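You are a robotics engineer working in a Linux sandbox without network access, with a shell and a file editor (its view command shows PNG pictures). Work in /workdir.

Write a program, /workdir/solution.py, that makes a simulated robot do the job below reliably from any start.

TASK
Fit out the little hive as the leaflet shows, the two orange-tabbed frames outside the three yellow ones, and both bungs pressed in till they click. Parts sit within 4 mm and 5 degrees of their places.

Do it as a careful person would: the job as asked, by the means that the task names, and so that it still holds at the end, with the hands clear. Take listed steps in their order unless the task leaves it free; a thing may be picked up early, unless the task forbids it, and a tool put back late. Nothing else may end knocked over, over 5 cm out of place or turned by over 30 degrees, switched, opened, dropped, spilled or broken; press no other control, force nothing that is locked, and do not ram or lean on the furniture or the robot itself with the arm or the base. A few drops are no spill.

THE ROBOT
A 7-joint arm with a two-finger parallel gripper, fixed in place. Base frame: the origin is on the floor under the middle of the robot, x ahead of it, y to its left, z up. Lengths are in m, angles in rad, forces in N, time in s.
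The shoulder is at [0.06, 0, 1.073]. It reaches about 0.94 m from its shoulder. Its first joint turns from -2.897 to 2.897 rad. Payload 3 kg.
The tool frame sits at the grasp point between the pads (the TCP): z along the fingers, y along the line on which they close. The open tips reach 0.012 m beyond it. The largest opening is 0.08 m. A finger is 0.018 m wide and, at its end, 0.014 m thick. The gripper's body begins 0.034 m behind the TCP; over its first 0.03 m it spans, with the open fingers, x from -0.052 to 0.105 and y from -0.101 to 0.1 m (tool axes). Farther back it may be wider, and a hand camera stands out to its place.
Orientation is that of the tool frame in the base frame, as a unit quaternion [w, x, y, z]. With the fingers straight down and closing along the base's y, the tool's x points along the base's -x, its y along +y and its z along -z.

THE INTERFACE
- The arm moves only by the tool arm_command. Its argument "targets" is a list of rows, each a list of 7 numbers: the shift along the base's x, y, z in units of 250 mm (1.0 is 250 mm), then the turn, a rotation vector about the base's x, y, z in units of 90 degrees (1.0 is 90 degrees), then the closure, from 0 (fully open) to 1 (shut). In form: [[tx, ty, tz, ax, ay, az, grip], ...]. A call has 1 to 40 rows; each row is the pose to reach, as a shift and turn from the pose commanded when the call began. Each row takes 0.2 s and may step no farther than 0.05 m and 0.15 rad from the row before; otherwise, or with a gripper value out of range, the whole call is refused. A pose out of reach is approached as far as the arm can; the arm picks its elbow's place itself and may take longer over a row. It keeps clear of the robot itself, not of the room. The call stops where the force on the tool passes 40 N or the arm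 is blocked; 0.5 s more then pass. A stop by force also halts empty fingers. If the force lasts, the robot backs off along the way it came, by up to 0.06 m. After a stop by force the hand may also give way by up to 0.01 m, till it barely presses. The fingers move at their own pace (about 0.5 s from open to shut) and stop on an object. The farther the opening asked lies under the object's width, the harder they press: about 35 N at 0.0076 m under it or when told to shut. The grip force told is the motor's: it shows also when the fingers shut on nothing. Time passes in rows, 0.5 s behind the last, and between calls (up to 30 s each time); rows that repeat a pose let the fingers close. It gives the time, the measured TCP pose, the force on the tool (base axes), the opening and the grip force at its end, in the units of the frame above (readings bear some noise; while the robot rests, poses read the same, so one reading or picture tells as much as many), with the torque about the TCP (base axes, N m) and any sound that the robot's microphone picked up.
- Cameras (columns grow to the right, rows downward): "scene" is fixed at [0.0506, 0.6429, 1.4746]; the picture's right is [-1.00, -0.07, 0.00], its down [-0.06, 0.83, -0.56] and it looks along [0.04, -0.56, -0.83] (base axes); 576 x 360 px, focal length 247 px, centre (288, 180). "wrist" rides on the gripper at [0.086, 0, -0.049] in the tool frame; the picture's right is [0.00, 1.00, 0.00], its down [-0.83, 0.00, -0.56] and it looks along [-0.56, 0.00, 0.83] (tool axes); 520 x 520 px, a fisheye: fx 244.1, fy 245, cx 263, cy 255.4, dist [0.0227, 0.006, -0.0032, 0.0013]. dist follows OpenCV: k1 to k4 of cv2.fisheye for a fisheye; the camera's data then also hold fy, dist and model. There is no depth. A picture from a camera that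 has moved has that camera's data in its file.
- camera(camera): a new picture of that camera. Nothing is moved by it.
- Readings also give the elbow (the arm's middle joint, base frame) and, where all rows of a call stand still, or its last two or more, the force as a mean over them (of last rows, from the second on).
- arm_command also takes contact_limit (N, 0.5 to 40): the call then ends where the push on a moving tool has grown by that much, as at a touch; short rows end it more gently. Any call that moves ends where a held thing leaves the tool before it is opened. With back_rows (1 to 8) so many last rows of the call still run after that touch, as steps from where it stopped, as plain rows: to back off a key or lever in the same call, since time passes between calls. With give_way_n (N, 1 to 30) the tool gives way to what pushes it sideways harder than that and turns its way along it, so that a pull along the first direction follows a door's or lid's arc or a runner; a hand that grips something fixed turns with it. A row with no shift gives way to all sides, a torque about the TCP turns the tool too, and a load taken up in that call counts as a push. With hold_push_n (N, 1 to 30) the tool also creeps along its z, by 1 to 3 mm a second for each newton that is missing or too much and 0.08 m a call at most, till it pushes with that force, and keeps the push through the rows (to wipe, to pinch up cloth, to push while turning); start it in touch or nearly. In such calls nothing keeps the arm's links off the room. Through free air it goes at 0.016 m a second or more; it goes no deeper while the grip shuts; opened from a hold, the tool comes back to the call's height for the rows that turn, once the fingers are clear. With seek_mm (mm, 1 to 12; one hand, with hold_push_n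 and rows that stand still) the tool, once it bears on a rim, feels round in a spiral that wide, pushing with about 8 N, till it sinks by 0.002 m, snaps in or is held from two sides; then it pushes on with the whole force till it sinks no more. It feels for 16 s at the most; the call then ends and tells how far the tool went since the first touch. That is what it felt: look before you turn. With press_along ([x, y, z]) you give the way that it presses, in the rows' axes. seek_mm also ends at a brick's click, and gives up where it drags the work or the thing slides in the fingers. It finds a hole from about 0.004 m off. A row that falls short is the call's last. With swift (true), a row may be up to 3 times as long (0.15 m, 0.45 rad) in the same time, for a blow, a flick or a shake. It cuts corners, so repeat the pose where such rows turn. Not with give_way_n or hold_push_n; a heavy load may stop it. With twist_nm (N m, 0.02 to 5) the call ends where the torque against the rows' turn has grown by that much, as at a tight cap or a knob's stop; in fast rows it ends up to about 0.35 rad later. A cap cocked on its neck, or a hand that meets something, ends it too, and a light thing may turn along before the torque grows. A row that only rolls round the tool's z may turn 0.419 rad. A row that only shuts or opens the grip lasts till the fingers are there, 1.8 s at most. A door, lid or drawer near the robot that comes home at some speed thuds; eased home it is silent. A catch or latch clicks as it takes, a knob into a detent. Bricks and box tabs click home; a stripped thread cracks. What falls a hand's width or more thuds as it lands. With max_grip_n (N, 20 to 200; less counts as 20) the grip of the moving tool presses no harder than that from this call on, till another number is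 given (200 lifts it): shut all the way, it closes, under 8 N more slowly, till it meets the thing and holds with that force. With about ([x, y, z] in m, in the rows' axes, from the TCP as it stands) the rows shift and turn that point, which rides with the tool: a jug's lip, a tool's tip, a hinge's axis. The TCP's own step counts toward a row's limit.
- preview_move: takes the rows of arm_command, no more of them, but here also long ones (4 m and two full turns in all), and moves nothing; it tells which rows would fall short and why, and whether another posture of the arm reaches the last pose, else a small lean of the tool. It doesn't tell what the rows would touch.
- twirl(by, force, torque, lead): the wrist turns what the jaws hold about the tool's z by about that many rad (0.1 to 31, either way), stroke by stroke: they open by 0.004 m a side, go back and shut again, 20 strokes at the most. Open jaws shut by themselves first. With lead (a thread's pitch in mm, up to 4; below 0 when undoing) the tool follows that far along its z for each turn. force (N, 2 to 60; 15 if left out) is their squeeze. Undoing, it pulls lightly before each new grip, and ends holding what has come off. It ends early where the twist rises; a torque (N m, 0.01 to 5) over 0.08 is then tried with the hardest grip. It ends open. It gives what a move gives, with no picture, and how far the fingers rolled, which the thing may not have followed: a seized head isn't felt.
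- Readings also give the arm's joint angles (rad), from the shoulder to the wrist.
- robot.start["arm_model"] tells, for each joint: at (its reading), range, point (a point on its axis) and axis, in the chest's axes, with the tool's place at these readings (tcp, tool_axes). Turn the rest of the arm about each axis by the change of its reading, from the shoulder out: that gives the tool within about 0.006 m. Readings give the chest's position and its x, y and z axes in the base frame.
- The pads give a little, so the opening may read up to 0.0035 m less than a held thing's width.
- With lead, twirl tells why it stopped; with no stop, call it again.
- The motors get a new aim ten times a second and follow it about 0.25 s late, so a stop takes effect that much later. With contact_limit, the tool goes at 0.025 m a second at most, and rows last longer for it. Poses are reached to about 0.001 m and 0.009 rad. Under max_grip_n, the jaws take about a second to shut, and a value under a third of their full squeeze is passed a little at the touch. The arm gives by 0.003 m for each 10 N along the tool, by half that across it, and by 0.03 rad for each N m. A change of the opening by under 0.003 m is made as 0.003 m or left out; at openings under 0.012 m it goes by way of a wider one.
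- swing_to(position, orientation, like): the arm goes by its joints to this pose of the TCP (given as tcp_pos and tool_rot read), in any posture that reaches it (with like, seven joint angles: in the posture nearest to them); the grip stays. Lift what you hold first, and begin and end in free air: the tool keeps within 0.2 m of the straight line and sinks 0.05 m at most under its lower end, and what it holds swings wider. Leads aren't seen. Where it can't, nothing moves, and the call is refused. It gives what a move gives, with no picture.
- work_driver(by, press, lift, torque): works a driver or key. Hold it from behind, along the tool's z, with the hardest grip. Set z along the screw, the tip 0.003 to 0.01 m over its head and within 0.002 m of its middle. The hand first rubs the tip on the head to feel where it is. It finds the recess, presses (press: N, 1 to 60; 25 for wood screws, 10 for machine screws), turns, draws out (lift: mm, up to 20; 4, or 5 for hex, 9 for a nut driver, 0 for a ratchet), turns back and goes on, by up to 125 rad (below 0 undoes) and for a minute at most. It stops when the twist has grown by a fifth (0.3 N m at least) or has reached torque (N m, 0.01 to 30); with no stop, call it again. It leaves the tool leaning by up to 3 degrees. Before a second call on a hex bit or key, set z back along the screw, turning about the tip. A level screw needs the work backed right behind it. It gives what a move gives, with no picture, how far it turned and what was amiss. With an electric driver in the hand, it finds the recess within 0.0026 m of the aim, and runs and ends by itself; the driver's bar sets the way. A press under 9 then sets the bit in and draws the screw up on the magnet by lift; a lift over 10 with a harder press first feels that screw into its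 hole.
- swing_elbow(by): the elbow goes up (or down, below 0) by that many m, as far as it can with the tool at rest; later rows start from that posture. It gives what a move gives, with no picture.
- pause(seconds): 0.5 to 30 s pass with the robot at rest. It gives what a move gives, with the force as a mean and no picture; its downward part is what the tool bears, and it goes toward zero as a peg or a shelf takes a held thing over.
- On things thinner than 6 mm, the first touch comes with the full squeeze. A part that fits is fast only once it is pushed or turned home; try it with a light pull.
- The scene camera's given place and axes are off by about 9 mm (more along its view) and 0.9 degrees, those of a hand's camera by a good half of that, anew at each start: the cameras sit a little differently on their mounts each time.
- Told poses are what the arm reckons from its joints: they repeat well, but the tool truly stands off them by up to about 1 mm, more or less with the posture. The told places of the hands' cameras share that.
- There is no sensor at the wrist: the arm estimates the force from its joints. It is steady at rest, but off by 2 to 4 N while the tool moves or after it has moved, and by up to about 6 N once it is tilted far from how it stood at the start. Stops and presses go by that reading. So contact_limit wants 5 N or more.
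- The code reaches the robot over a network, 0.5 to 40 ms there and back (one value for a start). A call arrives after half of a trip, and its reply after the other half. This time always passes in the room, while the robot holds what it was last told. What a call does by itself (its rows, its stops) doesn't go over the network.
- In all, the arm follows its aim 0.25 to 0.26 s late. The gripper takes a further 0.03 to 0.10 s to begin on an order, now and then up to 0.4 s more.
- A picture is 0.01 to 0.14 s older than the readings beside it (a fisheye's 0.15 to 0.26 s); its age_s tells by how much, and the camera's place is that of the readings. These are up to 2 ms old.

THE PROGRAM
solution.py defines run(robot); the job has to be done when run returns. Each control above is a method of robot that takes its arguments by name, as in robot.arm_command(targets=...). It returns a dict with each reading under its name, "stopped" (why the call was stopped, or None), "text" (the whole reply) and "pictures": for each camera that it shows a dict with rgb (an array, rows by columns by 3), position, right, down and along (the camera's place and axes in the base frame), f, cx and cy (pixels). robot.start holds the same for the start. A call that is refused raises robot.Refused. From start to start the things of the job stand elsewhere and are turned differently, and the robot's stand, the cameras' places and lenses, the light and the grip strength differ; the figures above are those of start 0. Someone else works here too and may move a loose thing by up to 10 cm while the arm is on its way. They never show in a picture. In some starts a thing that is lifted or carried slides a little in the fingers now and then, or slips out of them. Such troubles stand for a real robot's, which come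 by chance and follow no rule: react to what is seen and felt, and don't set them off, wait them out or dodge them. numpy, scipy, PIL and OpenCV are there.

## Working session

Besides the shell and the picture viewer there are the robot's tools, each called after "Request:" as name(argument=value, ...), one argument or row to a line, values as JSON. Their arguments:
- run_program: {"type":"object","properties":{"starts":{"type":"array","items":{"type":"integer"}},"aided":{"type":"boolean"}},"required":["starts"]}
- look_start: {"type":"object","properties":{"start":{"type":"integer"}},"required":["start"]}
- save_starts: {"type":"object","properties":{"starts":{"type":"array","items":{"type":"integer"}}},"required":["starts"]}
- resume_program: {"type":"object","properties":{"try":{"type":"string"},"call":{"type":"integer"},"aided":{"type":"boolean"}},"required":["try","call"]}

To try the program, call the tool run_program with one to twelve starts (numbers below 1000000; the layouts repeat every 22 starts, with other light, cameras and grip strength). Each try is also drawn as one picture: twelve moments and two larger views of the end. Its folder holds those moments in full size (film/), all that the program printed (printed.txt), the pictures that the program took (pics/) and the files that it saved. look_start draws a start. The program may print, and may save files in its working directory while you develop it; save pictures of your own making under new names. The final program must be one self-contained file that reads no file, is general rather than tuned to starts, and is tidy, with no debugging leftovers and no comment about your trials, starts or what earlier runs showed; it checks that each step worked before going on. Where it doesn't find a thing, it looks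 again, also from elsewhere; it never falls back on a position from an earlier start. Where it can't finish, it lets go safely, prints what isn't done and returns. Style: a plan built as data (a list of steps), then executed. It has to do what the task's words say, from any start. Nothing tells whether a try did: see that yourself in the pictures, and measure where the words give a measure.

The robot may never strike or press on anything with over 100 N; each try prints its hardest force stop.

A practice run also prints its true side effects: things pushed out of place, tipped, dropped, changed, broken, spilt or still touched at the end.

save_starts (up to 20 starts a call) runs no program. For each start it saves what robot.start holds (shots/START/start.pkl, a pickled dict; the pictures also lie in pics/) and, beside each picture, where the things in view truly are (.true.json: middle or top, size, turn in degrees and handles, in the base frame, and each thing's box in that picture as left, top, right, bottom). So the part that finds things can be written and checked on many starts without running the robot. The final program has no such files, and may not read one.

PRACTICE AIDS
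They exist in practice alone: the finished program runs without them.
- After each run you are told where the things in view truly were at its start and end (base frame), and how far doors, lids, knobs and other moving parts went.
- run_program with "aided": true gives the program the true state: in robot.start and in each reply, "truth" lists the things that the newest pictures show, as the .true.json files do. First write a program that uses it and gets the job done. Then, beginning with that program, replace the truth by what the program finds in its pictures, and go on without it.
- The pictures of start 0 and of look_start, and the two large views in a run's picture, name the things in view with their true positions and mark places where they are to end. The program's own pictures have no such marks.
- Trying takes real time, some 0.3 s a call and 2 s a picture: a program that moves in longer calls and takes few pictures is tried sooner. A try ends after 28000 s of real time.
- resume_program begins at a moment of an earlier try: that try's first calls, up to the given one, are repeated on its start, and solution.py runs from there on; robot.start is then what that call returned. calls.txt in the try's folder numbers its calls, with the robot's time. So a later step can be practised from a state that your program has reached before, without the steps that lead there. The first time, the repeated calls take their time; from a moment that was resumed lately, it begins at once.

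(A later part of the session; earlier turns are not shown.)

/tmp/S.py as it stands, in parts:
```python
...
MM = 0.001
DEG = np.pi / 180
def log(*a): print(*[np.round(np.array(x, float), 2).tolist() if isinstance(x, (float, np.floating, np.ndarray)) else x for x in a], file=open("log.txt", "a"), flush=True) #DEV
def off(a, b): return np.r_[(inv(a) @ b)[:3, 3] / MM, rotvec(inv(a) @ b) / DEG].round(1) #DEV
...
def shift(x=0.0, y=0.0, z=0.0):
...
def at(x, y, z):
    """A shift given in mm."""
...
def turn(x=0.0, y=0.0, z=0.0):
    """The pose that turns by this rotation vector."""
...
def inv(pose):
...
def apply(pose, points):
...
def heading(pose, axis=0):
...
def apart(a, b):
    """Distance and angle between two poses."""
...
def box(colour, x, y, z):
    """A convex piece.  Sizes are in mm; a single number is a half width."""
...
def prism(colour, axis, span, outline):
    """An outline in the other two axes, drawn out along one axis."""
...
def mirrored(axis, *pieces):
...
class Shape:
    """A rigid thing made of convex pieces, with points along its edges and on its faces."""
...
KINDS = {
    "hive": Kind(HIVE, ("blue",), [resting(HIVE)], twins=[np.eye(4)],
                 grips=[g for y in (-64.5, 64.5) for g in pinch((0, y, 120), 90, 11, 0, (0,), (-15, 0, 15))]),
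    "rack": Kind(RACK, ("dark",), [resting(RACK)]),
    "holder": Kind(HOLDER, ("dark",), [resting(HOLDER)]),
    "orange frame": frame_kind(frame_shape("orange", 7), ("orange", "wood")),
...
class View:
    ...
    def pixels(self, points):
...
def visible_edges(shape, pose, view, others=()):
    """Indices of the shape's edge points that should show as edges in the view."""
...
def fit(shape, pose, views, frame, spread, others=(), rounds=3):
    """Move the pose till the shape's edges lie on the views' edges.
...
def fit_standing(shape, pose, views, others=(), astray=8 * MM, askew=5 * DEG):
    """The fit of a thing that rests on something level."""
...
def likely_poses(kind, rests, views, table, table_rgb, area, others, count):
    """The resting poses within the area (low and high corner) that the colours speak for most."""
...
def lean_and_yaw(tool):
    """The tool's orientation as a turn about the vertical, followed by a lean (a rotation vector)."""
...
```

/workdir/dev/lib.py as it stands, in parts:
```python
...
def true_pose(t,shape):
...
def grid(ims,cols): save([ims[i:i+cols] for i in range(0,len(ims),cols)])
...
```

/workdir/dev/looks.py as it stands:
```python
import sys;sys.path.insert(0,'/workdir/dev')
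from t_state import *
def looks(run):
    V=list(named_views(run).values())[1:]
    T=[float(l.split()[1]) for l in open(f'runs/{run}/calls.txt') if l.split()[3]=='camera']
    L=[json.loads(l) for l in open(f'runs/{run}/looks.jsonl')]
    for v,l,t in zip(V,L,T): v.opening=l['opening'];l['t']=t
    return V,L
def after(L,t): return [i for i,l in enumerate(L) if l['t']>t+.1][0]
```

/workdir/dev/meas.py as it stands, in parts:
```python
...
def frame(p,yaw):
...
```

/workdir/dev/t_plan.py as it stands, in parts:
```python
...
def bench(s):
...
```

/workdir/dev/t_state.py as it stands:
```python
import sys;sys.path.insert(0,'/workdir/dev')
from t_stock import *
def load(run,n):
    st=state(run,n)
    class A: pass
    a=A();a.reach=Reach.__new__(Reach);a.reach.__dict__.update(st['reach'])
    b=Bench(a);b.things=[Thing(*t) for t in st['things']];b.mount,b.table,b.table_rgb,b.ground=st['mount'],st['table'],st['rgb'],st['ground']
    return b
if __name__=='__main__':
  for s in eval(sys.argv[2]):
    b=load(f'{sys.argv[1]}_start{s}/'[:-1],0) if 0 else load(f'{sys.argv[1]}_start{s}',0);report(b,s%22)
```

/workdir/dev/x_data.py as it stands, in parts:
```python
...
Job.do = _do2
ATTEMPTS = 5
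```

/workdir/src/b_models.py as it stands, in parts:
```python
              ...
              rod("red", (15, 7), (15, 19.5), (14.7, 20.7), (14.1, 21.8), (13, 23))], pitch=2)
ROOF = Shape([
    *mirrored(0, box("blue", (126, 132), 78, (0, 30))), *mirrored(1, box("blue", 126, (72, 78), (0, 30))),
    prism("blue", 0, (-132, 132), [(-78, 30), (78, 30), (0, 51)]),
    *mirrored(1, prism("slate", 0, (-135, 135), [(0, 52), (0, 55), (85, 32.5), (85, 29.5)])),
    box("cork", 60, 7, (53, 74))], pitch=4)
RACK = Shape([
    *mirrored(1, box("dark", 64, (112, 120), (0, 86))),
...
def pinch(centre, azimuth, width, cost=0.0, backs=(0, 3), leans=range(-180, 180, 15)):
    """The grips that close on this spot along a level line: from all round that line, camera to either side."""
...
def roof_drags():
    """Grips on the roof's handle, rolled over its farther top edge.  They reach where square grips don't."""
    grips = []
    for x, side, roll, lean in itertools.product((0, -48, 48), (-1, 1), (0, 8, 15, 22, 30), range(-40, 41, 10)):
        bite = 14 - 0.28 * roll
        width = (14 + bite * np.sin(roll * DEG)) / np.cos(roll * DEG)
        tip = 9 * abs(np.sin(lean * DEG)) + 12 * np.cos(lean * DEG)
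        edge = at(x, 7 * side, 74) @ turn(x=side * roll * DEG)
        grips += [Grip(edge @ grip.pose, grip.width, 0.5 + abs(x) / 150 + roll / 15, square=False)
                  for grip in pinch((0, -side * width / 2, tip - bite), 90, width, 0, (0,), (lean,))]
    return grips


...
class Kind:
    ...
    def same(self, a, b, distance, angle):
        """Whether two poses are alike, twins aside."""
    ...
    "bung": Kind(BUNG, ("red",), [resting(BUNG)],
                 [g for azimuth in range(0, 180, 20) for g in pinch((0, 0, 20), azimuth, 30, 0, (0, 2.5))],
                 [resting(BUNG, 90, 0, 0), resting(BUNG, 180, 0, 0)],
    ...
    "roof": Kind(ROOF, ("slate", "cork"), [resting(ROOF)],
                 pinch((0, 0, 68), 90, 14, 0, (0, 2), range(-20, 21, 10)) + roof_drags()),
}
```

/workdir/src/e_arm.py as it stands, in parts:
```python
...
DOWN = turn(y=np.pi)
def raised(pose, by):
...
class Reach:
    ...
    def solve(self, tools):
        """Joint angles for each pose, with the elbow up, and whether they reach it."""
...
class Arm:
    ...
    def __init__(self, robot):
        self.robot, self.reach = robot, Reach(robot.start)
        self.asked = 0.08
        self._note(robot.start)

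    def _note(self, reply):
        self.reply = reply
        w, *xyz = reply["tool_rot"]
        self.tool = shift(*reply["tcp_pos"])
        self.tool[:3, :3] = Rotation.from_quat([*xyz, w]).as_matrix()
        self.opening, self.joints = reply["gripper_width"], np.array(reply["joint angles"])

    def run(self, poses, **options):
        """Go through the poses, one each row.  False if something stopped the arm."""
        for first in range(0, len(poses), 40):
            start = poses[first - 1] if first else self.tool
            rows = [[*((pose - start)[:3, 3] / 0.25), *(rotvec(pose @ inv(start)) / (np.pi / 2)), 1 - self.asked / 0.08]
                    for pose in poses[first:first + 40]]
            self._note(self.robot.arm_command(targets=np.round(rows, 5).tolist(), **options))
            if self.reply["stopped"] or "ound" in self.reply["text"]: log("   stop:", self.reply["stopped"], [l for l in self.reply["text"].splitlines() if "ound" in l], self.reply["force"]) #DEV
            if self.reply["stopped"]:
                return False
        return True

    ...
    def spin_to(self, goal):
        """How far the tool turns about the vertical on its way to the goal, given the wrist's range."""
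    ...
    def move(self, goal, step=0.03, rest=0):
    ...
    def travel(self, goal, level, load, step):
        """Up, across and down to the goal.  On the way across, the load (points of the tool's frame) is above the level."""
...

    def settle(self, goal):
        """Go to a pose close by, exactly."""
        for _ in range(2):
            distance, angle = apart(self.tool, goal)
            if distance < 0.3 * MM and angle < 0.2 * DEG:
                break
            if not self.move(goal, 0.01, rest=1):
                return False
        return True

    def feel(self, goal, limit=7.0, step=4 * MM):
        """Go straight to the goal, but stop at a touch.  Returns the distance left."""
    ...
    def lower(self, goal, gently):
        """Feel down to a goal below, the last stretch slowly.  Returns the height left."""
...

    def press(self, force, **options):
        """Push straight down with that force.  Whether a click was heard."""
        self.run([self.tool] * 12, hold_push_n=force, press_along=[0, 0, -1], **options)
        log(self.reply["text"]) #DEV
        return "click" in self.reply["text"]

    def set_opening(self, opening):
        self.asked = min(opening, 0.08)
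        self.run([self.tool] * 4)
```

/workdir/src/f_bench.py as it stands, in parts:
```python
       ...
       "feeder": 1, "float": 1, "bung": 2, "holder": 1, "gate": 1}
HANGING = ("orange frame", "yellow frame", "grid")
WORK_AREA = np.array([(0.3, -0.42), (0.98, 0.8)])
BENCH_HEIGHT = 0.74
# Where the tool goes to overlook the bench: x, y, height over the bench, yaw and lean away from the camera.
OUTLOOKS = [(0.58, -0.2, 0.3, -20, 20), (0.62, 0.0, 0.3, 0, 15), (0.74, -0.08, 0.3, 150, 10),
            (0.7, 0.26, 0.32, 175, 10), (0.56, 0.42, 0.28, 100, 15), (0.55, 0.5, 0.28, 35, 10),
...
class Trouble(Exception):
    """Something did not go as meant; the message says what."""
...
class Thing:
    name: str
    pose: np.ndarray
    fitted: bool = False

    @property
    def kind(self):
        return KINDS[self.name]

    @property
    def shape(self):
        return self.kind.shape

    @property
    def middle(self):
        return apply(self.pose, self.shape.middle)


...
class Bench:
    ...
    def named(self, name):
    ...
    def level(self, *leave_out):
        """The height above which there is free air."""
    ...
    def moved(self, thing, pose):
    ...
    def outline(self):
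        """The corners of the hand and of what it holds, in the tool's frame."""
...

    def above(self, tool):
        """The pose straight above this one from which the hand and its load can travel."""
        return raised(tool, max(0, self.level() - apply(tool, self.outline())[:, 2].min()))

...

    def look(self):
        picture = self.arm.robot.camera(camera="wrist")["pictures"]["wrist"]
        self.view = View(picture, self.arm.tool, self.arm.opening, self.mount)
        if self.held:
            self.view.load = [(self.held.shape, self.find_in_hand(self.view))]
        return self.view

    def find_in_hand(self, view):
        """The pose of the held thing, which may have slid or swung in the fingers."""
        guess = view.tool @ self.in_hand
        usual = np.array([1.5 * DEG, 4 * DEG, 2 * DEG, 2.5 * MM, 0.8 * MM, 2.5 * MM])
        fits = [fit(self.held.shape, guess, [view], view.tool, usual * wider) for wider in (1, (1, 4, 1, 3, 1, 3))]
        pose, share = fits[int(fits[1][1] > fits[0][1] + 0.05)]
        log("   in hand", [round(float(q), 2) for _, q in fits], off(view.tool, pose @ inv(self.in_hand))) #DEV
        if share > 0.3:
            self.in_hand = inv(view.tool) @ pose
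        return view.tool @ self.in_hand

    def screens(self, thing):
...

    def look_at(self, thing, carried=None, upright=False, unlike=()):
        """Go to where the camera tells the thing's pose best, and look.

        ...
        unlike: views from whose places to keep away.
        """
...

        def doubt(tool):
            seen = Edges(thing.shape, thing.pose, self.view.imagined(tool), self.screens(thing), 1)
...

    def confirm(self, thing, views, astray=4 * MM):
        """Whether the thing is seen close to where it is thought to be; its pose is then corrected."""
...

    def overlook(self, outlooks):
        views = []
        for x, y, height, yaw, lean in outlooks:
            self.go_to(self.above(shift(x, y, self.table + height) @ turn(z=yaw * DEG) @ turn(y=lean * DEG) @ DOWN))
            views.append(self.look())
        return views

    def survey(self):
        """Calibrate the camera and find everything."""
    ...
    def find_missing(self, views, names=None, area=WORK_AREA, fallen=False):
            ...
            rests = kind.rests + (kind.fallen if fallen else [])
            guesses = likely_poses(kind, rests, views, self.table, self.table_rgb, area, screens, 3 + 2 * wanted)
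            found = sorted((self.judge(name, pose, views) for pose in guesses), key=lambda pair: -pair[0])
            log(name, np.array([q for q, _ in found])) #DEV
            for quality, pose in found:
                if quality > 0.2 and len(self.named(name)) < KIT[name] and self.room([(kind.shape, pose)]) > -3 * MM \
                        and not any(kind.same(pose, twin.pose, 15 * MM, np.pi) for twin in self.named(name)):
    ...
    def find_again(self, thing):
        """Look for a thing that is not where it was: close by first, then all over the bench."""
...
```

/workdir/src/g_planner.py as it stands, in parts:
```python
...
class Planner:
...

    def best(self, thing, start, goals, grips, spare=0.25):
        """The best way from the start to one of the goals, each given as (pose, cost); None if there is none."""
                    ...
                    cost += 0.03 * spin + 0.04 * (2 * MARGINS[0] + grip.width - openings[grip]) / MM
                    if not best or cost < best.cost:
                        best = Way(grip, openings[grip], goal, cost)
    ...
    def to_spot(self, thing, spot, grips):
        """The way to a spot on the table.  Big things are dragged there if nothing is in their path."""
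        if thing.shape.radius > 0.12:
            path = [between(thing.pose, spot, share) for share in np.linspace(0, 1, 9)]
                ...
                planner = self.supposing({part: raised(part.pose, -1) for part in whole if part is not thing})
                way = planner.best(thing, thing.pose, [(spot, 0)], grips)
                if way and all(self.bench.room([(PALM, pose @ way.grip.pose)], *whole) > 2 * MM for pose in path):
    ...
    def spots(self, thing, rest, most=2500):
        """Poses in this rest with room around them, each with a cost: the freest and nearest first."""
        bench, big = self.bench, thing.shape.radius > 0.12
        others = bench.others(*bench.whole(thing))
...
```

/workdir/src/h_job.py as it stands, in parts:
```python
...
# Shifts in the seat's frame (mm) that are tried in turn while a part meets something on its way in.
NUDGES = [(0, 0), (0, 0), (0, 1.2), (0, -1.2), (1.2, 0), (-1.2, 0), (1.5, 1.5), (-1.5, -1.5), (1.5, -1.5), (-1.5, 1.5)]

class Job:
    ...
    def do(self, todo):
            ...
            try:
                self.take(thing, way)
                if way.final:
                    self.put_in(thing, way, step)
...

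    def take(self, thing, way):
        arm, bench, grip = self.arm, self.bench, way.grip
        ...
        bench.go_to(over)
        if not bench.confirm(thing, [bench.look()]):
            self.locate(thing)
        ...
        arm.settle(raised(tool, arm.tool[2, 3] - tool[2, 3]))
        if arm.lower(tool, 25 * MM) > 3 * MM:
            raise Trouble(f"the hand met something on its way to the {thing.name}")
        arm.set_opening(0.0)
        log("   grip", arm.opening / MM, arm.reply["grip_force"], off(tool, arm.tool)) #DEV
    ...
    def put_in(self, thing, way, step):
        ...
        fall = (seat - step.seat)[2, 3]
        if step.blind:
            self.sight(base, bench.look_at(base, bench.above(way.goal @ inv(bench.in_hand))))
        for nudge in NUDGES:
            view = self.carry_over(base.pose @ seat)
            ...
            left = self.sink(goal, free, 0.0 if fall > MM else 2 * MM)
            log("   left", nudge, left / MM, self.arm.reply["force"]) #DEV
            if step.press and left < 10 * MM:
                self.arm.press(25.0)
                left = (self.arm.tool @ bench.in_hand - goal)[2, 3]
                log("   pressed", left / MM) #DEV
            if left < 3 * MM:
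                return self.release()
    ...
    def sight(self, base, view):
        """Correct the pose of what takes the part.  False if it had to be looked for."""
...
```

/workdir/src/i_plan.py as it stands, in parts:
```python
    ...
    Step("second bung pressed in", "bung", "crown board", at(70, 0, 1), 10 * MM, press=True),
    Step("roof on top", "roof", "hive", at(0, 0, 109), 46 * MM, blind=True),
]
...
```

View /workdir/start0/pics/000_scene.png

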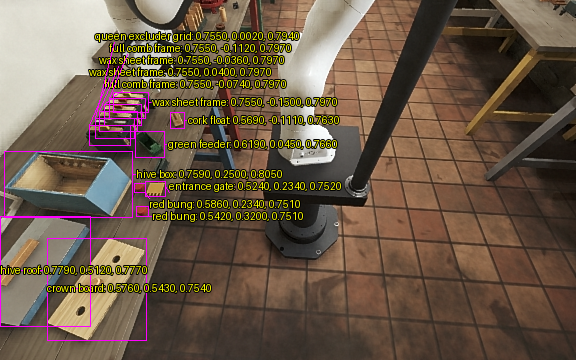

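```bash
cd /workdir; cat dev/t_stock.py; grep -h SLIP runs/016_*/log.txt runs/015_*/log.txt | cut -c1-150; python3 - <<'E'
import json
L=[json.loads(l) for l in open('runs/016_start2/looks.jsonl')]
print(L[12]['held'],L[12]['truth'][:2])
print(sorted({t['name'] for l in L for t in l['truth']}))
E
tail -25 runs/016_start2/log.txt | cut -c1-200; cat runs/016_start8/printed.txt | tail -12
```

```text
import sys;sys.path.insert(0,'/workdir/dev')
from t_col import *
NAMES={'hive':HIVE,'rack':RACK,'roof':ROOF,'crown board':CROWN,'holder':HOLDER,'feeder':FEEDER,'float':FLOAT,'bung':BUNG,'gate':GATE,'orange frame':SH['full comb frame'],'yellow frame':SH['wax sheet frame'],'grid':GRID}
def report(b,s):
    it=world(s);o=''
    for t in b.things:
        c=[(np.linalg.norm(apply(T,sh.middle)-t.middle),T) for sh,T in it if sh is NAMES[t.name]]
        d,T=min(c,key=lambda p:p[0]);a=min(apart(T@w,t.pose)[1] for w in t.kind.twins)
        o+=f"{t.name[:4]} {d/MM:.1f}/{0 if t.kind.round else a/DEG:.1f} "
    print(' =>',s,f'table {b.table:.4f}',o,'MISSING',b.missing())
if __name__=='__main__':
  if 'q' in sys.argv: S.log=lambda *a:None
  for s in [int(a) for a in sys.argv[1:] if a.isdigit()]:
    V=run_views(f'012_start{s}');b=Bench(None);t0=time.time()
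    b.take_stock(V[1:9]);print(time.time()-t0)
    report(b,s)
  SLIP call began 66.1 ended 70.9 [805.8, -22.2, 841.9] [717.8, 221.1, 983.2] 0.0 '9]\nchest position: [-0.0001, -0.0001, 1.073]\nchest axes: [[1.0, 0
  SLIP call began 239.8 ended 242.0 [763.1, 217.7, 984.2] [763.1, 216.8, 949.6] 0.0 '443]\nchest position: [0.0002, 0.0001, 1.0731]\nchest axes: [[1.0
  SLIP call began 318.6 ended 319.9 [755.7, 2.2, 842.9] [755.0, 3.1, 925.9] 0.0 '411]\nchest position: [0.0002, 0.0001, 1.0731]\nchest axes: [[1.0, 0.
  SLIP call began 355.4 ended 356.5 [754.7, 4.2, 842.7] [755.0, 3.8, 927.0] 0.0 'est position: [0.0001, 0.0001, 1.0731]\nchest axes: [[1.0, 0.0, 0.000
  SLIP call began 861.7 ended 863.8 [677.2, 479.8, 806.1] [677.3, 479.1, 954.1] 0.0 '967]\nchest position: [-0.0001, 0.0002, 1.073]\nchest axes: [[1.0
  SLIP call began 929.7 ended 931.4 [672.4, 478.0, 807.0] [672.4, 478.5, 889.8] 0.0 '967]\nchest position: [-0.0001, 0.0002, 1.073]\nchest axes: [[1.0
None [{'name': 'hive box', 'centre': [0.78, 0.138, 0.805], 'size': [0.248, 0.172, 0.131], 'yaw': 30.0, 'tilt': 0, 'foot_top_z': [0.74, 0.871]}, {'name': 'full comb frame', 'centre': [0.693, 0.105, 0.813], 'size': [0.02, 0.116, 0.094], 'yaw': -150.0, 'tilt': 0, 'foot_top_z': [0.766, 0.86]}]
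['cork float', 'crown board', 'entrance gate', 'full comb frame', 'green feeder', 'hive box', 'hive leaflet', 'hive roof', 'queen excluder grid', 'red bung', 'wax sheet frame']
   in hand [0.77, 0.77] [-0.2, 0.2, 0.0, -0.2, -0.1, -0.1]
   stop: stopped in row 25: the force on the tool changed by as much as was asked; the commanded pose now lies on the row's line, as far along as the tool got [] [0.0, -1.0, -0.9]
   left (0, -1.2) 9.3 [0.0, -1.0, -0.9]
   in hand [0.77, 0.77] [0.4, -0.1, 0.0, -0.0, 0.1, 0.2]
   stop: stopped in row 25: the force on the tool changed by as much as was asked; the commanded pose now lies on the row's line, as far along as the tool got [] [-0.7, -1.8, -0.4]
   left (1.2, 0) 8.72 [-0.7, -1.8, -0.4]
   in hand [0.78, 0.78] [0.0, 0.0, -0.2, 0.0, -0.2, -0.1]
   stop: stopped in row 25: the force on the tool changed by as much as was asked; the commanded pose now lies on the row's line, as far along as the tool got [] [-0.6, -2.4, 1.4]
   left (-1.2, 0) 8.91 [-0.6, -2.4, 1.4]
   in hand [0.78, 0.78] [0.1, 0.0, 0.1, 0.1, 0.1, 0.0]
   stop: stopped in row 25: the force on the tool changed by as much as was asked; the commanded pose now lies on the row's line, as far along as the tool got [] [-1.7, -1.2, 2.5]
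   left (1.5, 1.5) 8.69 [-1.7, -1.2, 2.5]
   in hand [0.77, 0.73] [-1.4, -0.3, 0.4, -0.1, 0.0, 0.0]
   stop: stopped in row 25: the force on the tool changed by as much as was asked; the commanded pose now lies on the row's line, as far along as the tool got [] [-0.4, -1.7, -0.7]
   left (-1.5, -1.5) 8.77 [-0.4, -1.7, -0.7]
   in hand [0.77, 0.76] [-0.6, 0.2, -0.2, -0.0, -0.2, -0.0]
   stop: stopped in row 23: the force on the tool changed by as much as was asked; the commanded pose now lies on the row's line, as far along as the tool got [] [-1.9, -2.9, 0.8]
   left (1.5, -1.5) 9.44 [-1.9, -2.9, 0.8]
   in hand [0.77, 0.78] [-0.4, 0.1, -0.2, 0.1, -0.8, 0.0]
   stop: stopped in row 25: the force on the tool changed by as much as was asked; the commanded pose now lies on the row's line, as far along as the tool got [] [-1.3, -2.1, -0.7]
   left (-1.5, 1.5) 9.15 [-1.3, -2.1, -0.7]
  TROUBLE the roof does not go in
   in hand [0.64, 0.64] [-0.1, -0.5, 0.0, 0.2, -0.1, -0.1]
   confirm roof 0.7 0.87 [3.4, -0.5, 0.0, -0.0, -0.0, 0.1]
GAVE UP no success in 5 attempts
roof on top: the roof does not go in
roof on top: stopped in row 7: the held thing left the tool; the commanded pose is now the measured one
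roof on top: stopped in row 4: the held thing left the tool; the commanded pose is now the measured one
roof on top: the roof does not go in
GAVE UP roof on top no success in 5 attempts
The hive is fitted out.
```

```bash
cd /workdir; cat > dev/t_hand.py <<'E'
import sys;sys.path.insert(0,'/workdir/dev')
from looks import *
TN={'hive':'hive box','orange frame':'full comb frame','yellow frame':'wax sheet frame','grid':'queen excluder grid','feeder':'green feeder','float':'cork float','gate':'entrance gate','crown board':'crown board','bung':'red bung','roof':'hive roof'}
from collections import defaultdict
R=defaultdict(list)
for s in (2,3,4,6,8,9,13):
    V,L=looks(f'016_start{s}')
    prev=None
    for i,(v,l) in enumerate(zip(V,L)):
        n=l['held']
        if n and n!=prev and n!='hive':
            k=KINDS[n];sh=k.shape
            tt=[t for t in l['truth'] if t['name']==TN[n]]
            if tt:
                t=min(tt,key=lambda t:np.linalg.norm(np.array(t['centre'])-v.tool[:3,3]))
                c=apply(inv(v.tool),np.array(t['centre']))/MM
                R[n].append((s,c.round(1).tolist(),t['tilt'],round(float((t['yaw']-lean_and_yaw(v.tool)[1]/DEG+45)%90-45),1)))
        prev=n
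for n,r in R.items():
    if n in('roof','crown board','feeder','grid','orange frame'): print(n,*r,sep='\n   ')
E
python3 dev/t_hand.py | cut -c1-80
```

```text
orange frame
   (2, [-1.6, -0.8, 46.2], 0, -0.5)
   (2, [-1.4, -1.0, 46.7], 0, 0.4)
   (3, [-0.5, -0.3, 45.3], 0, 0.4)
   (3, [-0.7, 0.7, 44.9], 0, 0.3)
   (4, [-2.3, 0.4, 45.5], 0, -0.4)
   (4, [-2.1, 0.6, 45.7], 1, 0.3)
   (6, [0.4, -1.1, 44.4], 0, 0.1)
   (6, [1.1, -1.4, 44.3], 0, 0.2)
   (8, [-12.0, 0.8, 52.4], 0, -0.5)
   (8, [-0.6, 0.6, 45.3], 0, 0.0)
   (9, [-0.0, 0.0, 46.0], 1, -0.3)
   (9, [-0.6, 0.4, 46.2], 0, -0.4)
   (13, [0.7, 0.8, 45.1], 0, 0.3)
   (13, [0.6, 0.4, 45.0], 0, 0.3)
grid
   (2, [-0.9, -0.8, 49.2], 0, -0.0)
   (3, [-1.9, 0.5, 48.9], 0, 0.0)
   (4, [-1.6, 0.5, 48.6], 0, -0.4)
   (6, [1.9, -1.0, 47.8], 0, -0.1)
   (8, [0.8, 0.6, 48.0], 0, -0.4)
   (9, [-0.7, 0.0, 48.8], 0, 0.2)
   (13, [-1.1, 0.7, 48.8], 1, 0.2)
feeder
   (2, [-39.4, -0.5, 39.7], 0, -0.5)
   (3, [-46.8, 1.2, 26.3], 1, 0.2)
   (4, [-44.4, 1.0, 24.8], 1, -0.2)
   (6, [-47.2, -1.8, 24.2], 0, -0.3)
   (8, [46.5, -0.9, 27.6], 1, 0.7)
   (9, [-46.8, 0.7, 24.9], 1, -0.1)
   (13, [-44.2, 1.1, 24.0], 1, -0.0)
crown board
   (2, [0.1, -0.6, 7.3], 0, -0.0)
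   (3, [-0.4, 0.5, 6.0], 0, 0.1)
   (4, [-0.1, 0.4, 7.5], 0, -1.0)
   (6, [-0.4, -1.1, 7.0], 0, 0.2)
   (8, [0.7, -0.6, 6.5], 0, 0.3)
   (9, [0.3, 0.1, 7.7], 0, 0.2)
   (13, [3.0, 1.0, 7.1], 0, 0.1)
roof
   (2, [2.1, -0.9, 32.7], 1, -0.1)
   (2, [4.9, -0.4, 31.1], 0, -0.4)
   (2, [4.5, -0.9, 29.9], 0, -0.5)
   (2, [4.2, -1.0, 29.9], 0, 0.4)
   (3, [10.5, -0.4, 28.4], 0, 0.2)
   (3, [11.1, 0.5, 27.6], 0, -0.2)
   (3, [11.1, -0.2, 28.3], 0, -0.3)
   (3, [11.0, 0.1, 27.7], 1, 0.3)
   (3, [12.3, -0.1, 28.2], 0, -0.2)
   (4, [0.4, 0.1, 32.5], 0, 0.3)
   (4, [-0.5, 0.9, 30.2], 0, 0.5)
   (4, [-0.8, 0.5, 29.2], 0, -0.5)
   (4, [-1.0, 0.6, 30.1], 0, 0.2)
   (6, [10.7, -0.7, 29.1], 0, 0.2)
   (6, [11.7, -1.3, 28.3], 0, 0.1)
   (6, [5.7, -1.0, 28.3], 0, -0.2)
   (6, [6.5, -1.1, 28.0], 0, -0.2)
   (6, [5.7, -1.3, 28.4], 0, -0.3)
   (8, [0.1, -1.4, 31.6], 0, 0.3)
   (8, [0.9, 0.5, 31.0], 0, -0.3)
   (9, [2.7, -0.2, 35.9], 0, 0.4)
   (9, [1.3, 0.6, 30.6], 0, 0.6)
   (13, [1.4, 0.7, 30.2], 0, -0.0)
   (13, [1.3, 0.5, 30.1], 1, 0.2)
   (13, [1.3, 0.0, 30.3], 0, -0.1)
   (13, [0.9, 0.0, 29.4], 0, 0.4)
   (13, [0.8, 1.0, 29.6], 0, 0.3)
```

```bash
cd /workdir; python3 - <<'E'
import re
p='src/b_models.py';s=open(p).read()
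old=s[s.index('ROOF = Shape(['):s.index('RACK = Shape([')]
new='''ROOF = Shape([
    *mirrored(0, box("blue", (126, 131), 76.5, (0, 30))), *mirrored(1, box("blue", 126, (71.5, 76.5), (0, 30))),
    prism("blue", 0, (-131, 131), [(-76.5, 30), (76.5, 30), (0, 51)]),
    *mirrored(1, prism("slate", 0, (-135, 135), [(0, 51.3), (0, 54.3), (84, 32.5), (84, 29.5)])),
    box("cork", 60, 8, (52, 74))], pitch=4)
'''
open(p,'w').write(s.replace(old,new))
E
cat > /tmp/t.py <<'E'
import sys;sys.path.insert(0,'/workdir/dev')
from looks import *
ims=[]
for s in (4,13):
    V,L=looks(f'016_start{s}')
    i=[i for i,l in enumerate(L) if l['held']=='roof'][0]
    v=V[i];t=[t for t in L[i]['truth'] if t['name']=='hive roof'][0]
    T=true_pose(t,ROOF)
    T2,q=fit(ROOF,T,[v],v.tool,np.array([1.5*DEG,4*DEG,2*DEG,2.5*MM,.8*MM,2.5*MM]))
    print(t,off(T,T2),q)
    im=cv2.resize(v.rgb,None,fx=1.5,fy=1.5,interpolation=cv2.INTER_CUBIC)
    for x,y in v.pixels(apply(T2,ROOF.edge[visible_edges(ROOF,T2,v)])): cv2.circle(im,(int((x+.5)*1.5),int((y+.5)*1.5)),1,(255,0,0),-1)
    ims.append(im)
grid(ims,2)
E
python3 /tmp/t.py
```

```text
{'name': 'hive roof', 'centre': [0.684, 0.342, 0.946], 'size': [0.27, 0.168, 0.074], 'yaw': -3.0, 'tilt': 0, 'foot_top_z': [0.908, 0.983]} [-2.7  0.1 -0.9  0.4  0.3 -0.5] 0.6965308438826828
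{'name': 'hive roof', 'centre': [0.682, 0.389, 0.948], 'size': [0.27, 0.168, 0.074], 'yaw': -173.0, 'tilt': 0, 'foot_top_z': [0.91, 0.986]} [-1.9 -0.5 -1.3 -0.4  0.1 -0.1] 0.7330742681448146
```

View /workdir/dev/m.png

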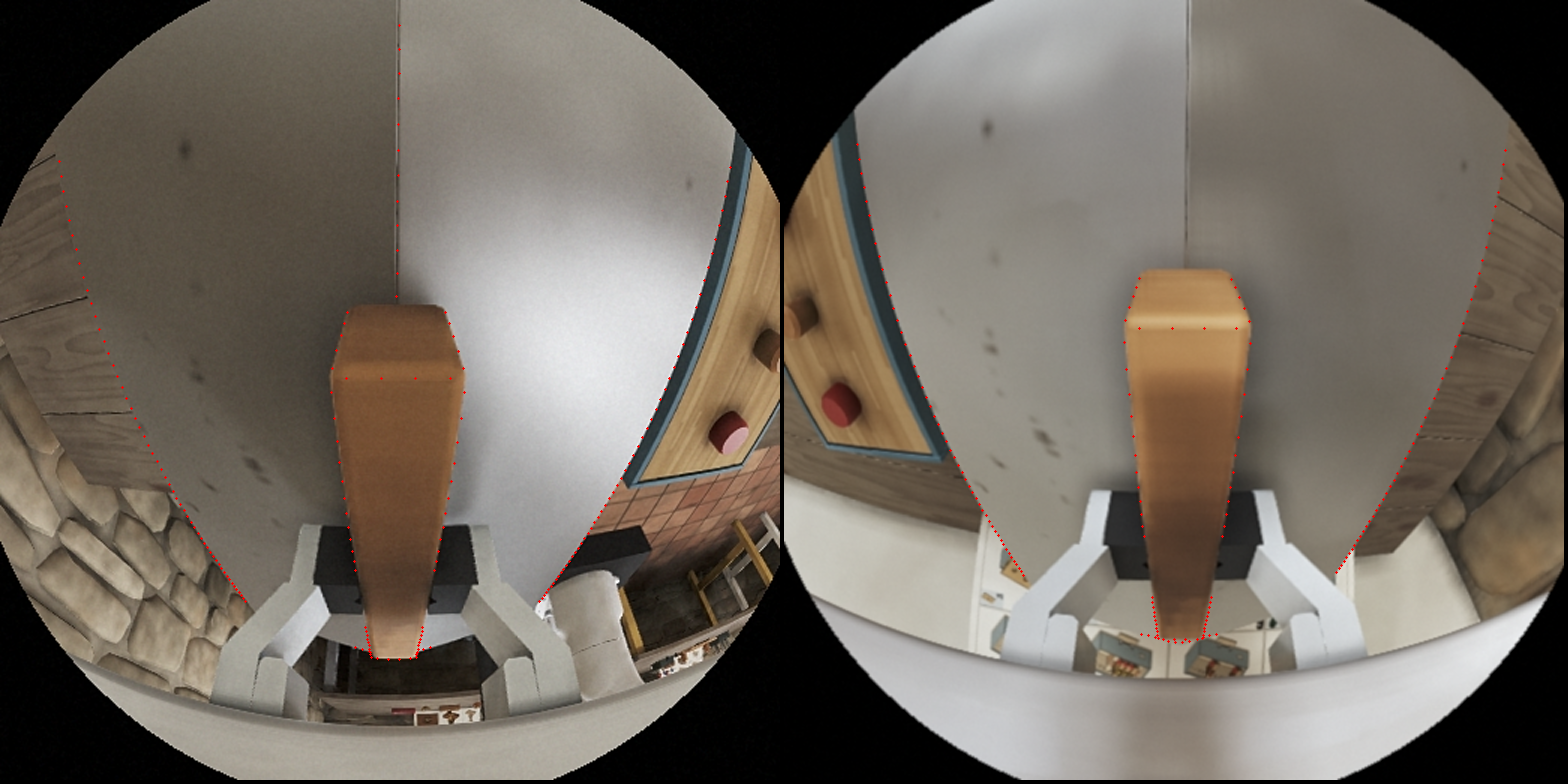

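```bash
cd /workdir; python3 - <<'E'
p='src/b_models.py';s=open(p).read()
old=s[s.index('    *mirrored(1, prism("slate"'):s.index('RACK = Shape([')]
new='''    *mirrored(1, prism("slate", 0, (-135, 135), [(0, 51.3), (0, 54.3), (84, 32.5), (84, 29.5)]),
              prism("cork", 0, (-60, 60), [(0, 54.3), (0, 74), (7.7, 74), (7.7, 52.3)]))], pitch=3)
'''
open(p,'w').write(s.replace(old,new))
E
cat > /tmp/t.py <<'E'
import sys;sys.path.insert(0,'/workdir/dev')
from looks import *
for s in (2,3,4,6,8,9,13):
    V,L=looks(f'016_start{s}')
    I=[i for i,l in enumerate(L) if l['held']=='roof'][:12]
    o=[]
    for i in I:
        v=V[i];t=[t for t in L[i]['truth'] if t['name']=='hive roof']
        if not t or v.opening<.01: continue
        T=true_pose(t[0],ROOF)
        r=[]
        for dx in (-2,2):
            T2,q=fit(ROOF,T@at(dx,0,0),[v],v.tool,np.array([1.5*DEG,4*DEG,2*DEG,2.5*MM,.8*MM,2.5*MM]))
            if (inv(v.tool)@T2)[0,0]<0: T2=T2@turn(z=np.pi)
            r.append(apply(inv(v.tool),apply(T2,ROOF.middle))[0]/MM)
        o.append(f"{apply(inv(v.tool),np.array(t[0]['centre']))[0]/MM:.1f}:{r[0]:.1f}/{r[1]:.1f}")
    print(s,*o)
E
python3 /tmp/t.py
```

```text
2 2.1:0.6/2.4 2.2:0.6/0.9 2.0:-0.6/2.4 1.5:0.4/1.9 1.2:0.4/2.1 0.8:0.4/2.1 1.1:-0.1/0.8 1.8:0.1/1.5 1.3:0.0/0.1 1.3:-0.4/0.4 0.0:-1.7/-1.1 -0.7:-1.6/-1.2
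3 10.5:9.3/10.8 11.2:10.6/10.9 10.8:9.2/10.7 10.4:9.2/10.9 10.9:10.8/11.8 10.8:9.5/11.0 11.3:9.7/13.2 11.0:8.9/10.8 10.9:9.2/10.9 9.9:9.0/10.6 11.2:9.1/12.8 11.5:9.2/11.1
4 0.4:-1.1/0.5 -0.4:-1.2/-1.2 -0.7:-1.4/-0.8 -0.2:-1.3/-1.2 -0.2:-1.3/-0.9 -0.6:-1.3/-1.3 -0.2:-1.2/0.6 -0.5:-2.0/-1.1 -0.7:-1.2/-0.8 -0.2:-1.3/1.4 -0.5:-1.2/-0.8 1.2:-0.9/-0.8
6 10.7:9.4/8.4 10.5:9.8/8.4 11.9:12.7/10.4 12.3:13.4/11.0 12.1:13.3/10.8 11.7:13.6/11.1 13.4:16.7/12.3 13.6:15.7/12.3 14.1:16.4/14.0 13.7:15.6/10.8 14.6:16.3/15.8 12.4:14.0/11.1
8 0.1:-0.1/0.3 0.1:-0.6/3.4 0.3:-0.3/-0.2 0.5:-0.5/-0.3 -0.0:-1.0/-0.8 -1.5:-5.4/-2.2 -2.9:-4.6/-3.4 -2.8:-3.6/-3.5 -4.1:-4.6/-4.4 -4.2:-6.1/-0.6 -4.3:-4.9/-3.1 -5.1:-4.9/-4.9
9 2.7:1.4/2.4 2.3:1.4/3.4 2.2:0.4/1.4 2.5:0.5/1.4 2.5:1.3/1.4 2.3:1.3/1.6 1.9:1.2/1.4 1.6:0.1/1.1 1.8:0.5/0.9 1.6:0.4/1.0 1.5:0.9/0.9 2.5:1.1/1.1
13 1.4:0.5/0.9 0.8:0.5/0.6 1.0:0.4/0.5 1.0:0.5/0.7 1.1:0.4/2.8 0.7:0.5/2.7 1.0:0.3/0.4 0.6:0.4/2.9 0.8:0.5/0.5 1.3:0.4/0.6 0.8:0.4/0.5 2.1:0.2/0.7
```

```bash
cd /workdir; cat > dev/ed.py <<'E'
def sub(f,old,new,count=1):
    p='/workdir/src/'+f;s=open(p).read()
    assert old in s,(f,old)
    open(p,'w').write(s.replace(old,new) if count==0 else s.replace(old,new,count))
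def between(f,a,b,new):
    p='/workdir/src/'+f;s=open(p).read()
    i=s.index(a);j=s.index(b,i) if b else len(s)
    open(p,'w').write(s[:i]+new+s[j:])
E
python3 - <<'E'
import sys;sys.path.insert(0,'/workdir/dev')
from ed import *
f='b_models.py'
sub(f,'''        width = (14 + bite * np.sin(roll * DEG)) / np.cos(roll * DEG)''','''        width = (16 + bite * np.sin(roll * DEG)) / np.cos(roll * DEG)''')
sub(f,'edge = at(x, 7 * side, 74)','edge = at(x, 8 * side, 74)')
sub(f,'pinch((0, 0, 68), 90, 14, 0, (0, 2), range(-20, 21, 10))','pinch((0, 0, 68), 90, 16, 0, (0, 2), range(-20, 21, 10))')
sub(f,'pinch((0, 0, 20), azimuth, 30, 0, (0, 2.5))','pinch((0, 0, 21.5), azimuth, 30, 0, (0, 2))')
f='e_arm.py'
sub(f,'''        self.asked = 0.08
        self._note(robot.start)''','''        self.asked, self.clicked = 0.08, False
        self._note(robot.start)''')
sub(f,'''np.array(reply["joint angles"])
''','''np.array(reply["joint angles"])
        self.clicked |= any(line.startswith("heard") and ("snap" in line or "click" in line)
                            for line in reply.get("text", "").splitlines())
''')
sub(f,'''            if self.reply["stopped"] or "ound" in self.reply["text"]: log("   stop:", self.reply["stopped"], [l for l in self.reply["text"].splitlines() if "ound" in l], self.reply["force"]) #DEV''',
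'''            if self.reply["stopped"] or "heard" in self.reply["text"]: log("   stop:", self.reply["stopped"], [l for l in self.reply["text"].splitlines() if "heard" in l], self.reply["force"], self.reply["wrist_torque"]) #DEV''')
sub(f,'''    def settle(self, goal):''','''    def swing(self, goal):
        """Go by the joints, into the posture that Reach plans with, if the robot will."""
        *xyz, w = Rotation.from_matrix(goal[:3, :3]).as_quat().tolist()
        try:
            self._note(self.robot.swing_to(position=goal[:3, 3].tolist(), orientation=[w, *xyz],
                                           like=self.reach.solve([goal])[0][0].tolist()))
        except self.robot.Refused as refusal:
            print(f"No swing: {refusal}")

    def settle(self, goal):''')
between(f,'    def press(self','    def set_opening','''    def press(self):
        """Push straight down till it clicks."""
        for force in (27.0, 33.0):
            if not self.clicked:
                self.feel(raised(self.tool, -24 * MM), force, 1.5 * MM)

''')
f='f_bench.py'
between(f,'    def above(self, tool):','    def look(self):','''    def above(self, tool, spare=0.0):
        """The pose straight above this one from which the hand and its load can travel."""
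        return raised(tool, max(0, self.level() + spare - apply(tool, self.outline())[:, 2].min()))

    def go_to(self, tool):
        """Travel above all things.  The empty hand swings, which keeps the arm's posture tidy."""
        arm = self.arm
        far = apart(arm.tool, tool)[0] > 0.12 or abs(arm.spin_to(tool)) > 1 or abs(arm.joints[2]) > 0.6
        for swing in (far and not self.held, True):
            if swing:
                if self.above(arm.tool, SWING_SAG)[2, 3] > arm.tool[2, 3] + 5 * MM:
                    arm.move(self.above(arm.tool, SWING_SAG), 0.045)
                arm.swing(self.above(tool, SWING_SAG))
            if not arm.travel(tool, self.level(), self.outline(), 0.03 if self.held else 0.045):
                raise Trouble(arm.reply["stopped"])
            distance, angle = apart(arm.tool, tool)
            if distance < 8 * MM and angle < 4 * DEG:
                return
            log("   SHORT", distance / MM, angle / DEG, arm.joints) #DEV
        raise Trouble("the arm does not get there")

''')
sub(f,'BENCH_HEIGHT = 0.74\n','BENCH_HEIGHT = 0.74\nSWING_SAG = 40 * MM\n')
sub(f,'''        if share > 0.3:
            self.in_hand''','''        if share > 0.3 and not (self.held.big and self.held.kind.same(pose, guess, 2.8 * MM, 1.5 * DEG)):
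            self.in_hand''')
sub(f,'''    @property
    def middle(self):''','''    @property
    def big(self):
        return self.shape.radius > 0.12

    @property
    def middle(self):''')
between(f,'    def look_at(self','        def doubt(tool):','''    def look_at(self, thing, upright=False, unlike=()):
        """Go to where the camera tells the thing's pose best, and look.

        upright: its height is wanted too.  unlike: views from whose places to keep away.
        """
        places = [self.above(shift(*thing.middle) @ turn(z=yaw) @ shift(x=back) @ DOWN)
                  for yaw in np.arange(12) * np.pi / 6 for back in (0.03, -0.04, -0.1)]

''')
between(f,'    def confirm(self','    def overlook','''    def look_around(self, thing):
        """Views of the thing from two opposite sides, so that the camera's errors cancel."""
        pairs = [[self.above(shift(*thing.middle) @ turn(z=heading(thing.pose) + yaw + side) @ shift(x=back) @ DOWN, 20 * MM)
                  for side in (0, np.pi)] for yaw in np.array([0, 20, -20, 45, -45, 90]) * DEG for back in (0, 0.04)]
        pair = next((pair for pair in pairs if self.arm.reach.solve(pair)[1].all()), None)
        if pair is None:
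            first = self.look_at(thing)
            return [first, self.look_at(thing, unlike=[first])]
        return [self.look_from(tool) for tool in sorted(pair, key=lambda tool: abs(self.arm.spin_to(tool)))]

    def look_from(self, tool):
        self.go_to(tool)
        return self.look()

    def confirm(self, thing, views, astray=4 * MM, slack=0.0):
        """Whether the thing is seen close to where it is thought to be.  Its pose is corrected if off by over the slack."""
        others = self.screens(thing)
        askew = 0 if thing.kind.round and abs(thing.pose[2, 2]) > 0.99 else min(6 * DEG, astray / thing.shape.radius)
        pose, edges = fit_standing(thing.shape, thing.pose, views, others, astray, askew)
        colour = self.colour(thing.kind, pose, views, others)
        log("   confirm", thing.name, edges, colour, off(thing.pose, pose)) #DEV
        seen = edges > 0.35 and edges * colour > 0.15
        if seen and not thing.kind.same(pose, thing.pose, slack, slack / thing.shape.radius):
            self.moved(thing, pose)
        return seen

''')
between(f,'    def overlook','    def survey','''    def overlook(self, outlooks):
        return [self.look_from(self.above(shift(x, y, self.table + height) @ turn(z=yaw * DEG) @ turn(y=lean * DEG) @ DOWN))
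                for x, y, height, yaw, lean in outlooks]

''')
sub(f,'''            guesses = likely_poses(kind, rests, views, self.table, self.table_rgb, area, screens, 3 + 2 * wanted)
''','''            guesses = likely_poses(kind, rests, views, self.table, self.table_rgb, area, screens, 3 + 2 * wanted)
            if name == "grid":
                guesses = [frame.pose @ at(side * RACK_PITCH, 0, -6) for frame in self.things
                           if frame.name in HANGING for side in (-1, 1)] or guesses
''')
sub(f,'HANGING = ("orange frame", "yellow frame", "grid")\n','HANGING = ("orange frame", "yellow frame", "grid")\nRACK_PITCH = 38\n')
f='g_planner.py'
sub(f,'def best(self, thing, start, goals, grips, spare=0.25):','def best(self, thing, start, goals, grips, spare=0.25, most_spin=7.0):')
sub(f,'if not best or cost < best.cost:','if spin < most_spin and (not best or cost < best.cost):')
sub(f,'way = planner.best(thing, thing.pose, [(spot, 0)], grips)','way = planner.best(thing, thing.pose, [(spot, 0)], grips, most_spin=2.8)')
sub(f,'if thing.shape.radius > 0.12:','if thing.big:')
sub(f,'bench, big = self.bench, thing.shape.radius > 0.12','bench, big = self.bench, thing.big')
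f='h_job.py'
sub(f,'''                self.take(thing, way)
                if way.final:''','''                measured = way.final and step.blind
                if measured:
                    self.measure(self.bench.named(step.base)[0])
                    self.measure(thing)
                self.take(thing, way, 3 * MM if measured else 0)
                if way.final:''')
sub(f,'''    def take(self, thing, way):''','''    def measure(self, thing):
        if not self.bench.confirm(thing, self.bench.look_around(thing), 2.5 * MM):
            self.bench.find_again(thing)
            raise Trouble(f"the {thing.name} was not where it had been")

    def take(self, thing, way, slack):''')
sub(f,'if not bench.confirm(thing, [bench.look()]):','if not bench.confirm(thing, [bench.look()], slack=slack):')
sub(f,'''        if step.blind:
            self.sight(base, bench.look_at(base, bench.above(way.goal @ inv(bench.in_hand))))
''','''        self.arm.clicked = False
''')
sub(f,'''            log("   left", nudge, left / MM, self.arm.reply["force"]) #DEV''','''            log("   left", nudge, left / MM, self.arm.reply["force"], self.arm.reply["wrist_torque"]) #DEV
            if step.blind and left > 3 * MM: keep = bench.in_hand; bench.look(); log("   goal", goal[:3, 3] / MM, heading(goal) / DEG); bench.in_hand = keep #DEV''')
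sub(f,'self.arm.press(25.0)','self.arm.press()')
sub(f,'''log("   pressed", left / MM) #DEV
            if left < 3 * MM:''','''log("   pressed", left / MM, self.arm.clicked) #DEV
            if left < 3 * MM or step.press and self.arm.clicked:''')
sub(f,'''        if arm.lower(tool, 25 * MM) > 3 * MM:
''','''        if arm.lower(tool, 25 * MM) > 3 * MM:
            log("   met at", off(tool, arm.tool), arm.reply["force"], arm.reply["wrist_torque"]) #DEV
''')
sub(f,'NUDGES = [(0, 0), (0, 0), (0, 1.2), (0, -1.2), (1.2, 0), (-1.2, 0), (1.5, 1.5), (-1.5, -1.5), (1.5, -1.5), (-1.5, 1.5)]',
'NUDGES = [(0, 0), (0, 0), (0, 1.5), (0, -1.5), (1.8, 0), (-1.8, 0), (2, 2), (-2, -2), (2, -2), (-2, 2)]')
sub('i_plan.py','at(0, 0, 109), 46 * MM','at(0, 0, 118), 38 * MM')
E
cat > /tmp/x.py <<'E'
exec(open('/dev/null').read())
E
cat dev/x_data.py | sed 's/^ATTEMPTS = 5/ATTEMPTS = 3/' > /tmp/x.py; echo 'PLAN = PLAN[9:]' >> /tmp/x.py; python3 dev/build.py /tmp/x.py; grep -h -m3 -B1 -A1 heard runs/016_start2/log.txt | cut -c1-200; python3 dev/t_stock.py q 1 11 21
```

```text
1713 lines
chest axes: [[1.0, 0.0, 0.0008], [0.0, 1.0, 0.0001], [-0.0008, -0.0001, 1.0]]
heard: snap
   pressed 0.13
--
chest axes: [[1.0, 0.0, 0.0009], [0.0, 1.0, 0.0002], [-0.0009, -0.0002, 1.0]]
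heard: snap
   pressed -0.28
18.418633222579956
 => 1 table 0.7424 hive 3.6/0.0 crow 3.7/0.2 roof 3.3/0.4 oran 3.3/0.2 oran 3.4/0.9 yell 3.2/0.2 yell 3.4/0.2 yell 3.4/0.0 grid 3.2/0.1 feed 3.1/0.1 floa 3.1/0.6 bung 3.7/0.0 bung 3.8/0.0 hold 5.0/0.3 gate 3.3/0.2  MISSING []
18.48904514312744
 => 11 table 0.7395 hive 1.0/0.2 crow 0.5/0.5 roof 0.6/0.1 oran 0.9/0.0 oran 1.0/0.1 yell 0.8/0.1 yell 1.0/0.1 yell 0.9/0.1 grid 1.0/0.2 feed 0.9/0.0 floa 0.7/0.4 bung 1.0/0.0 bung 0.8/0.0 hold 2.4/0.1 gate 0.9/0.1  MISSING []
19.619484186172485
 => 21 table 0.7412 hive 1.8/0.1 crow 2.1/0.1 roof 1.3/0.3 oran 1.3/0.1 oran 1.3/0.4 yell 1.3/0.3 yell 1.5/0.0 yell 1.3/0.7 grid 1.4/0.1 feed 1.2/0.1 floa 1.3/1.1 bung 1.8/0.0 bung 1.8/0.0 hold 1.6/0.5 gate 1.7/4.8  MISSING []
```

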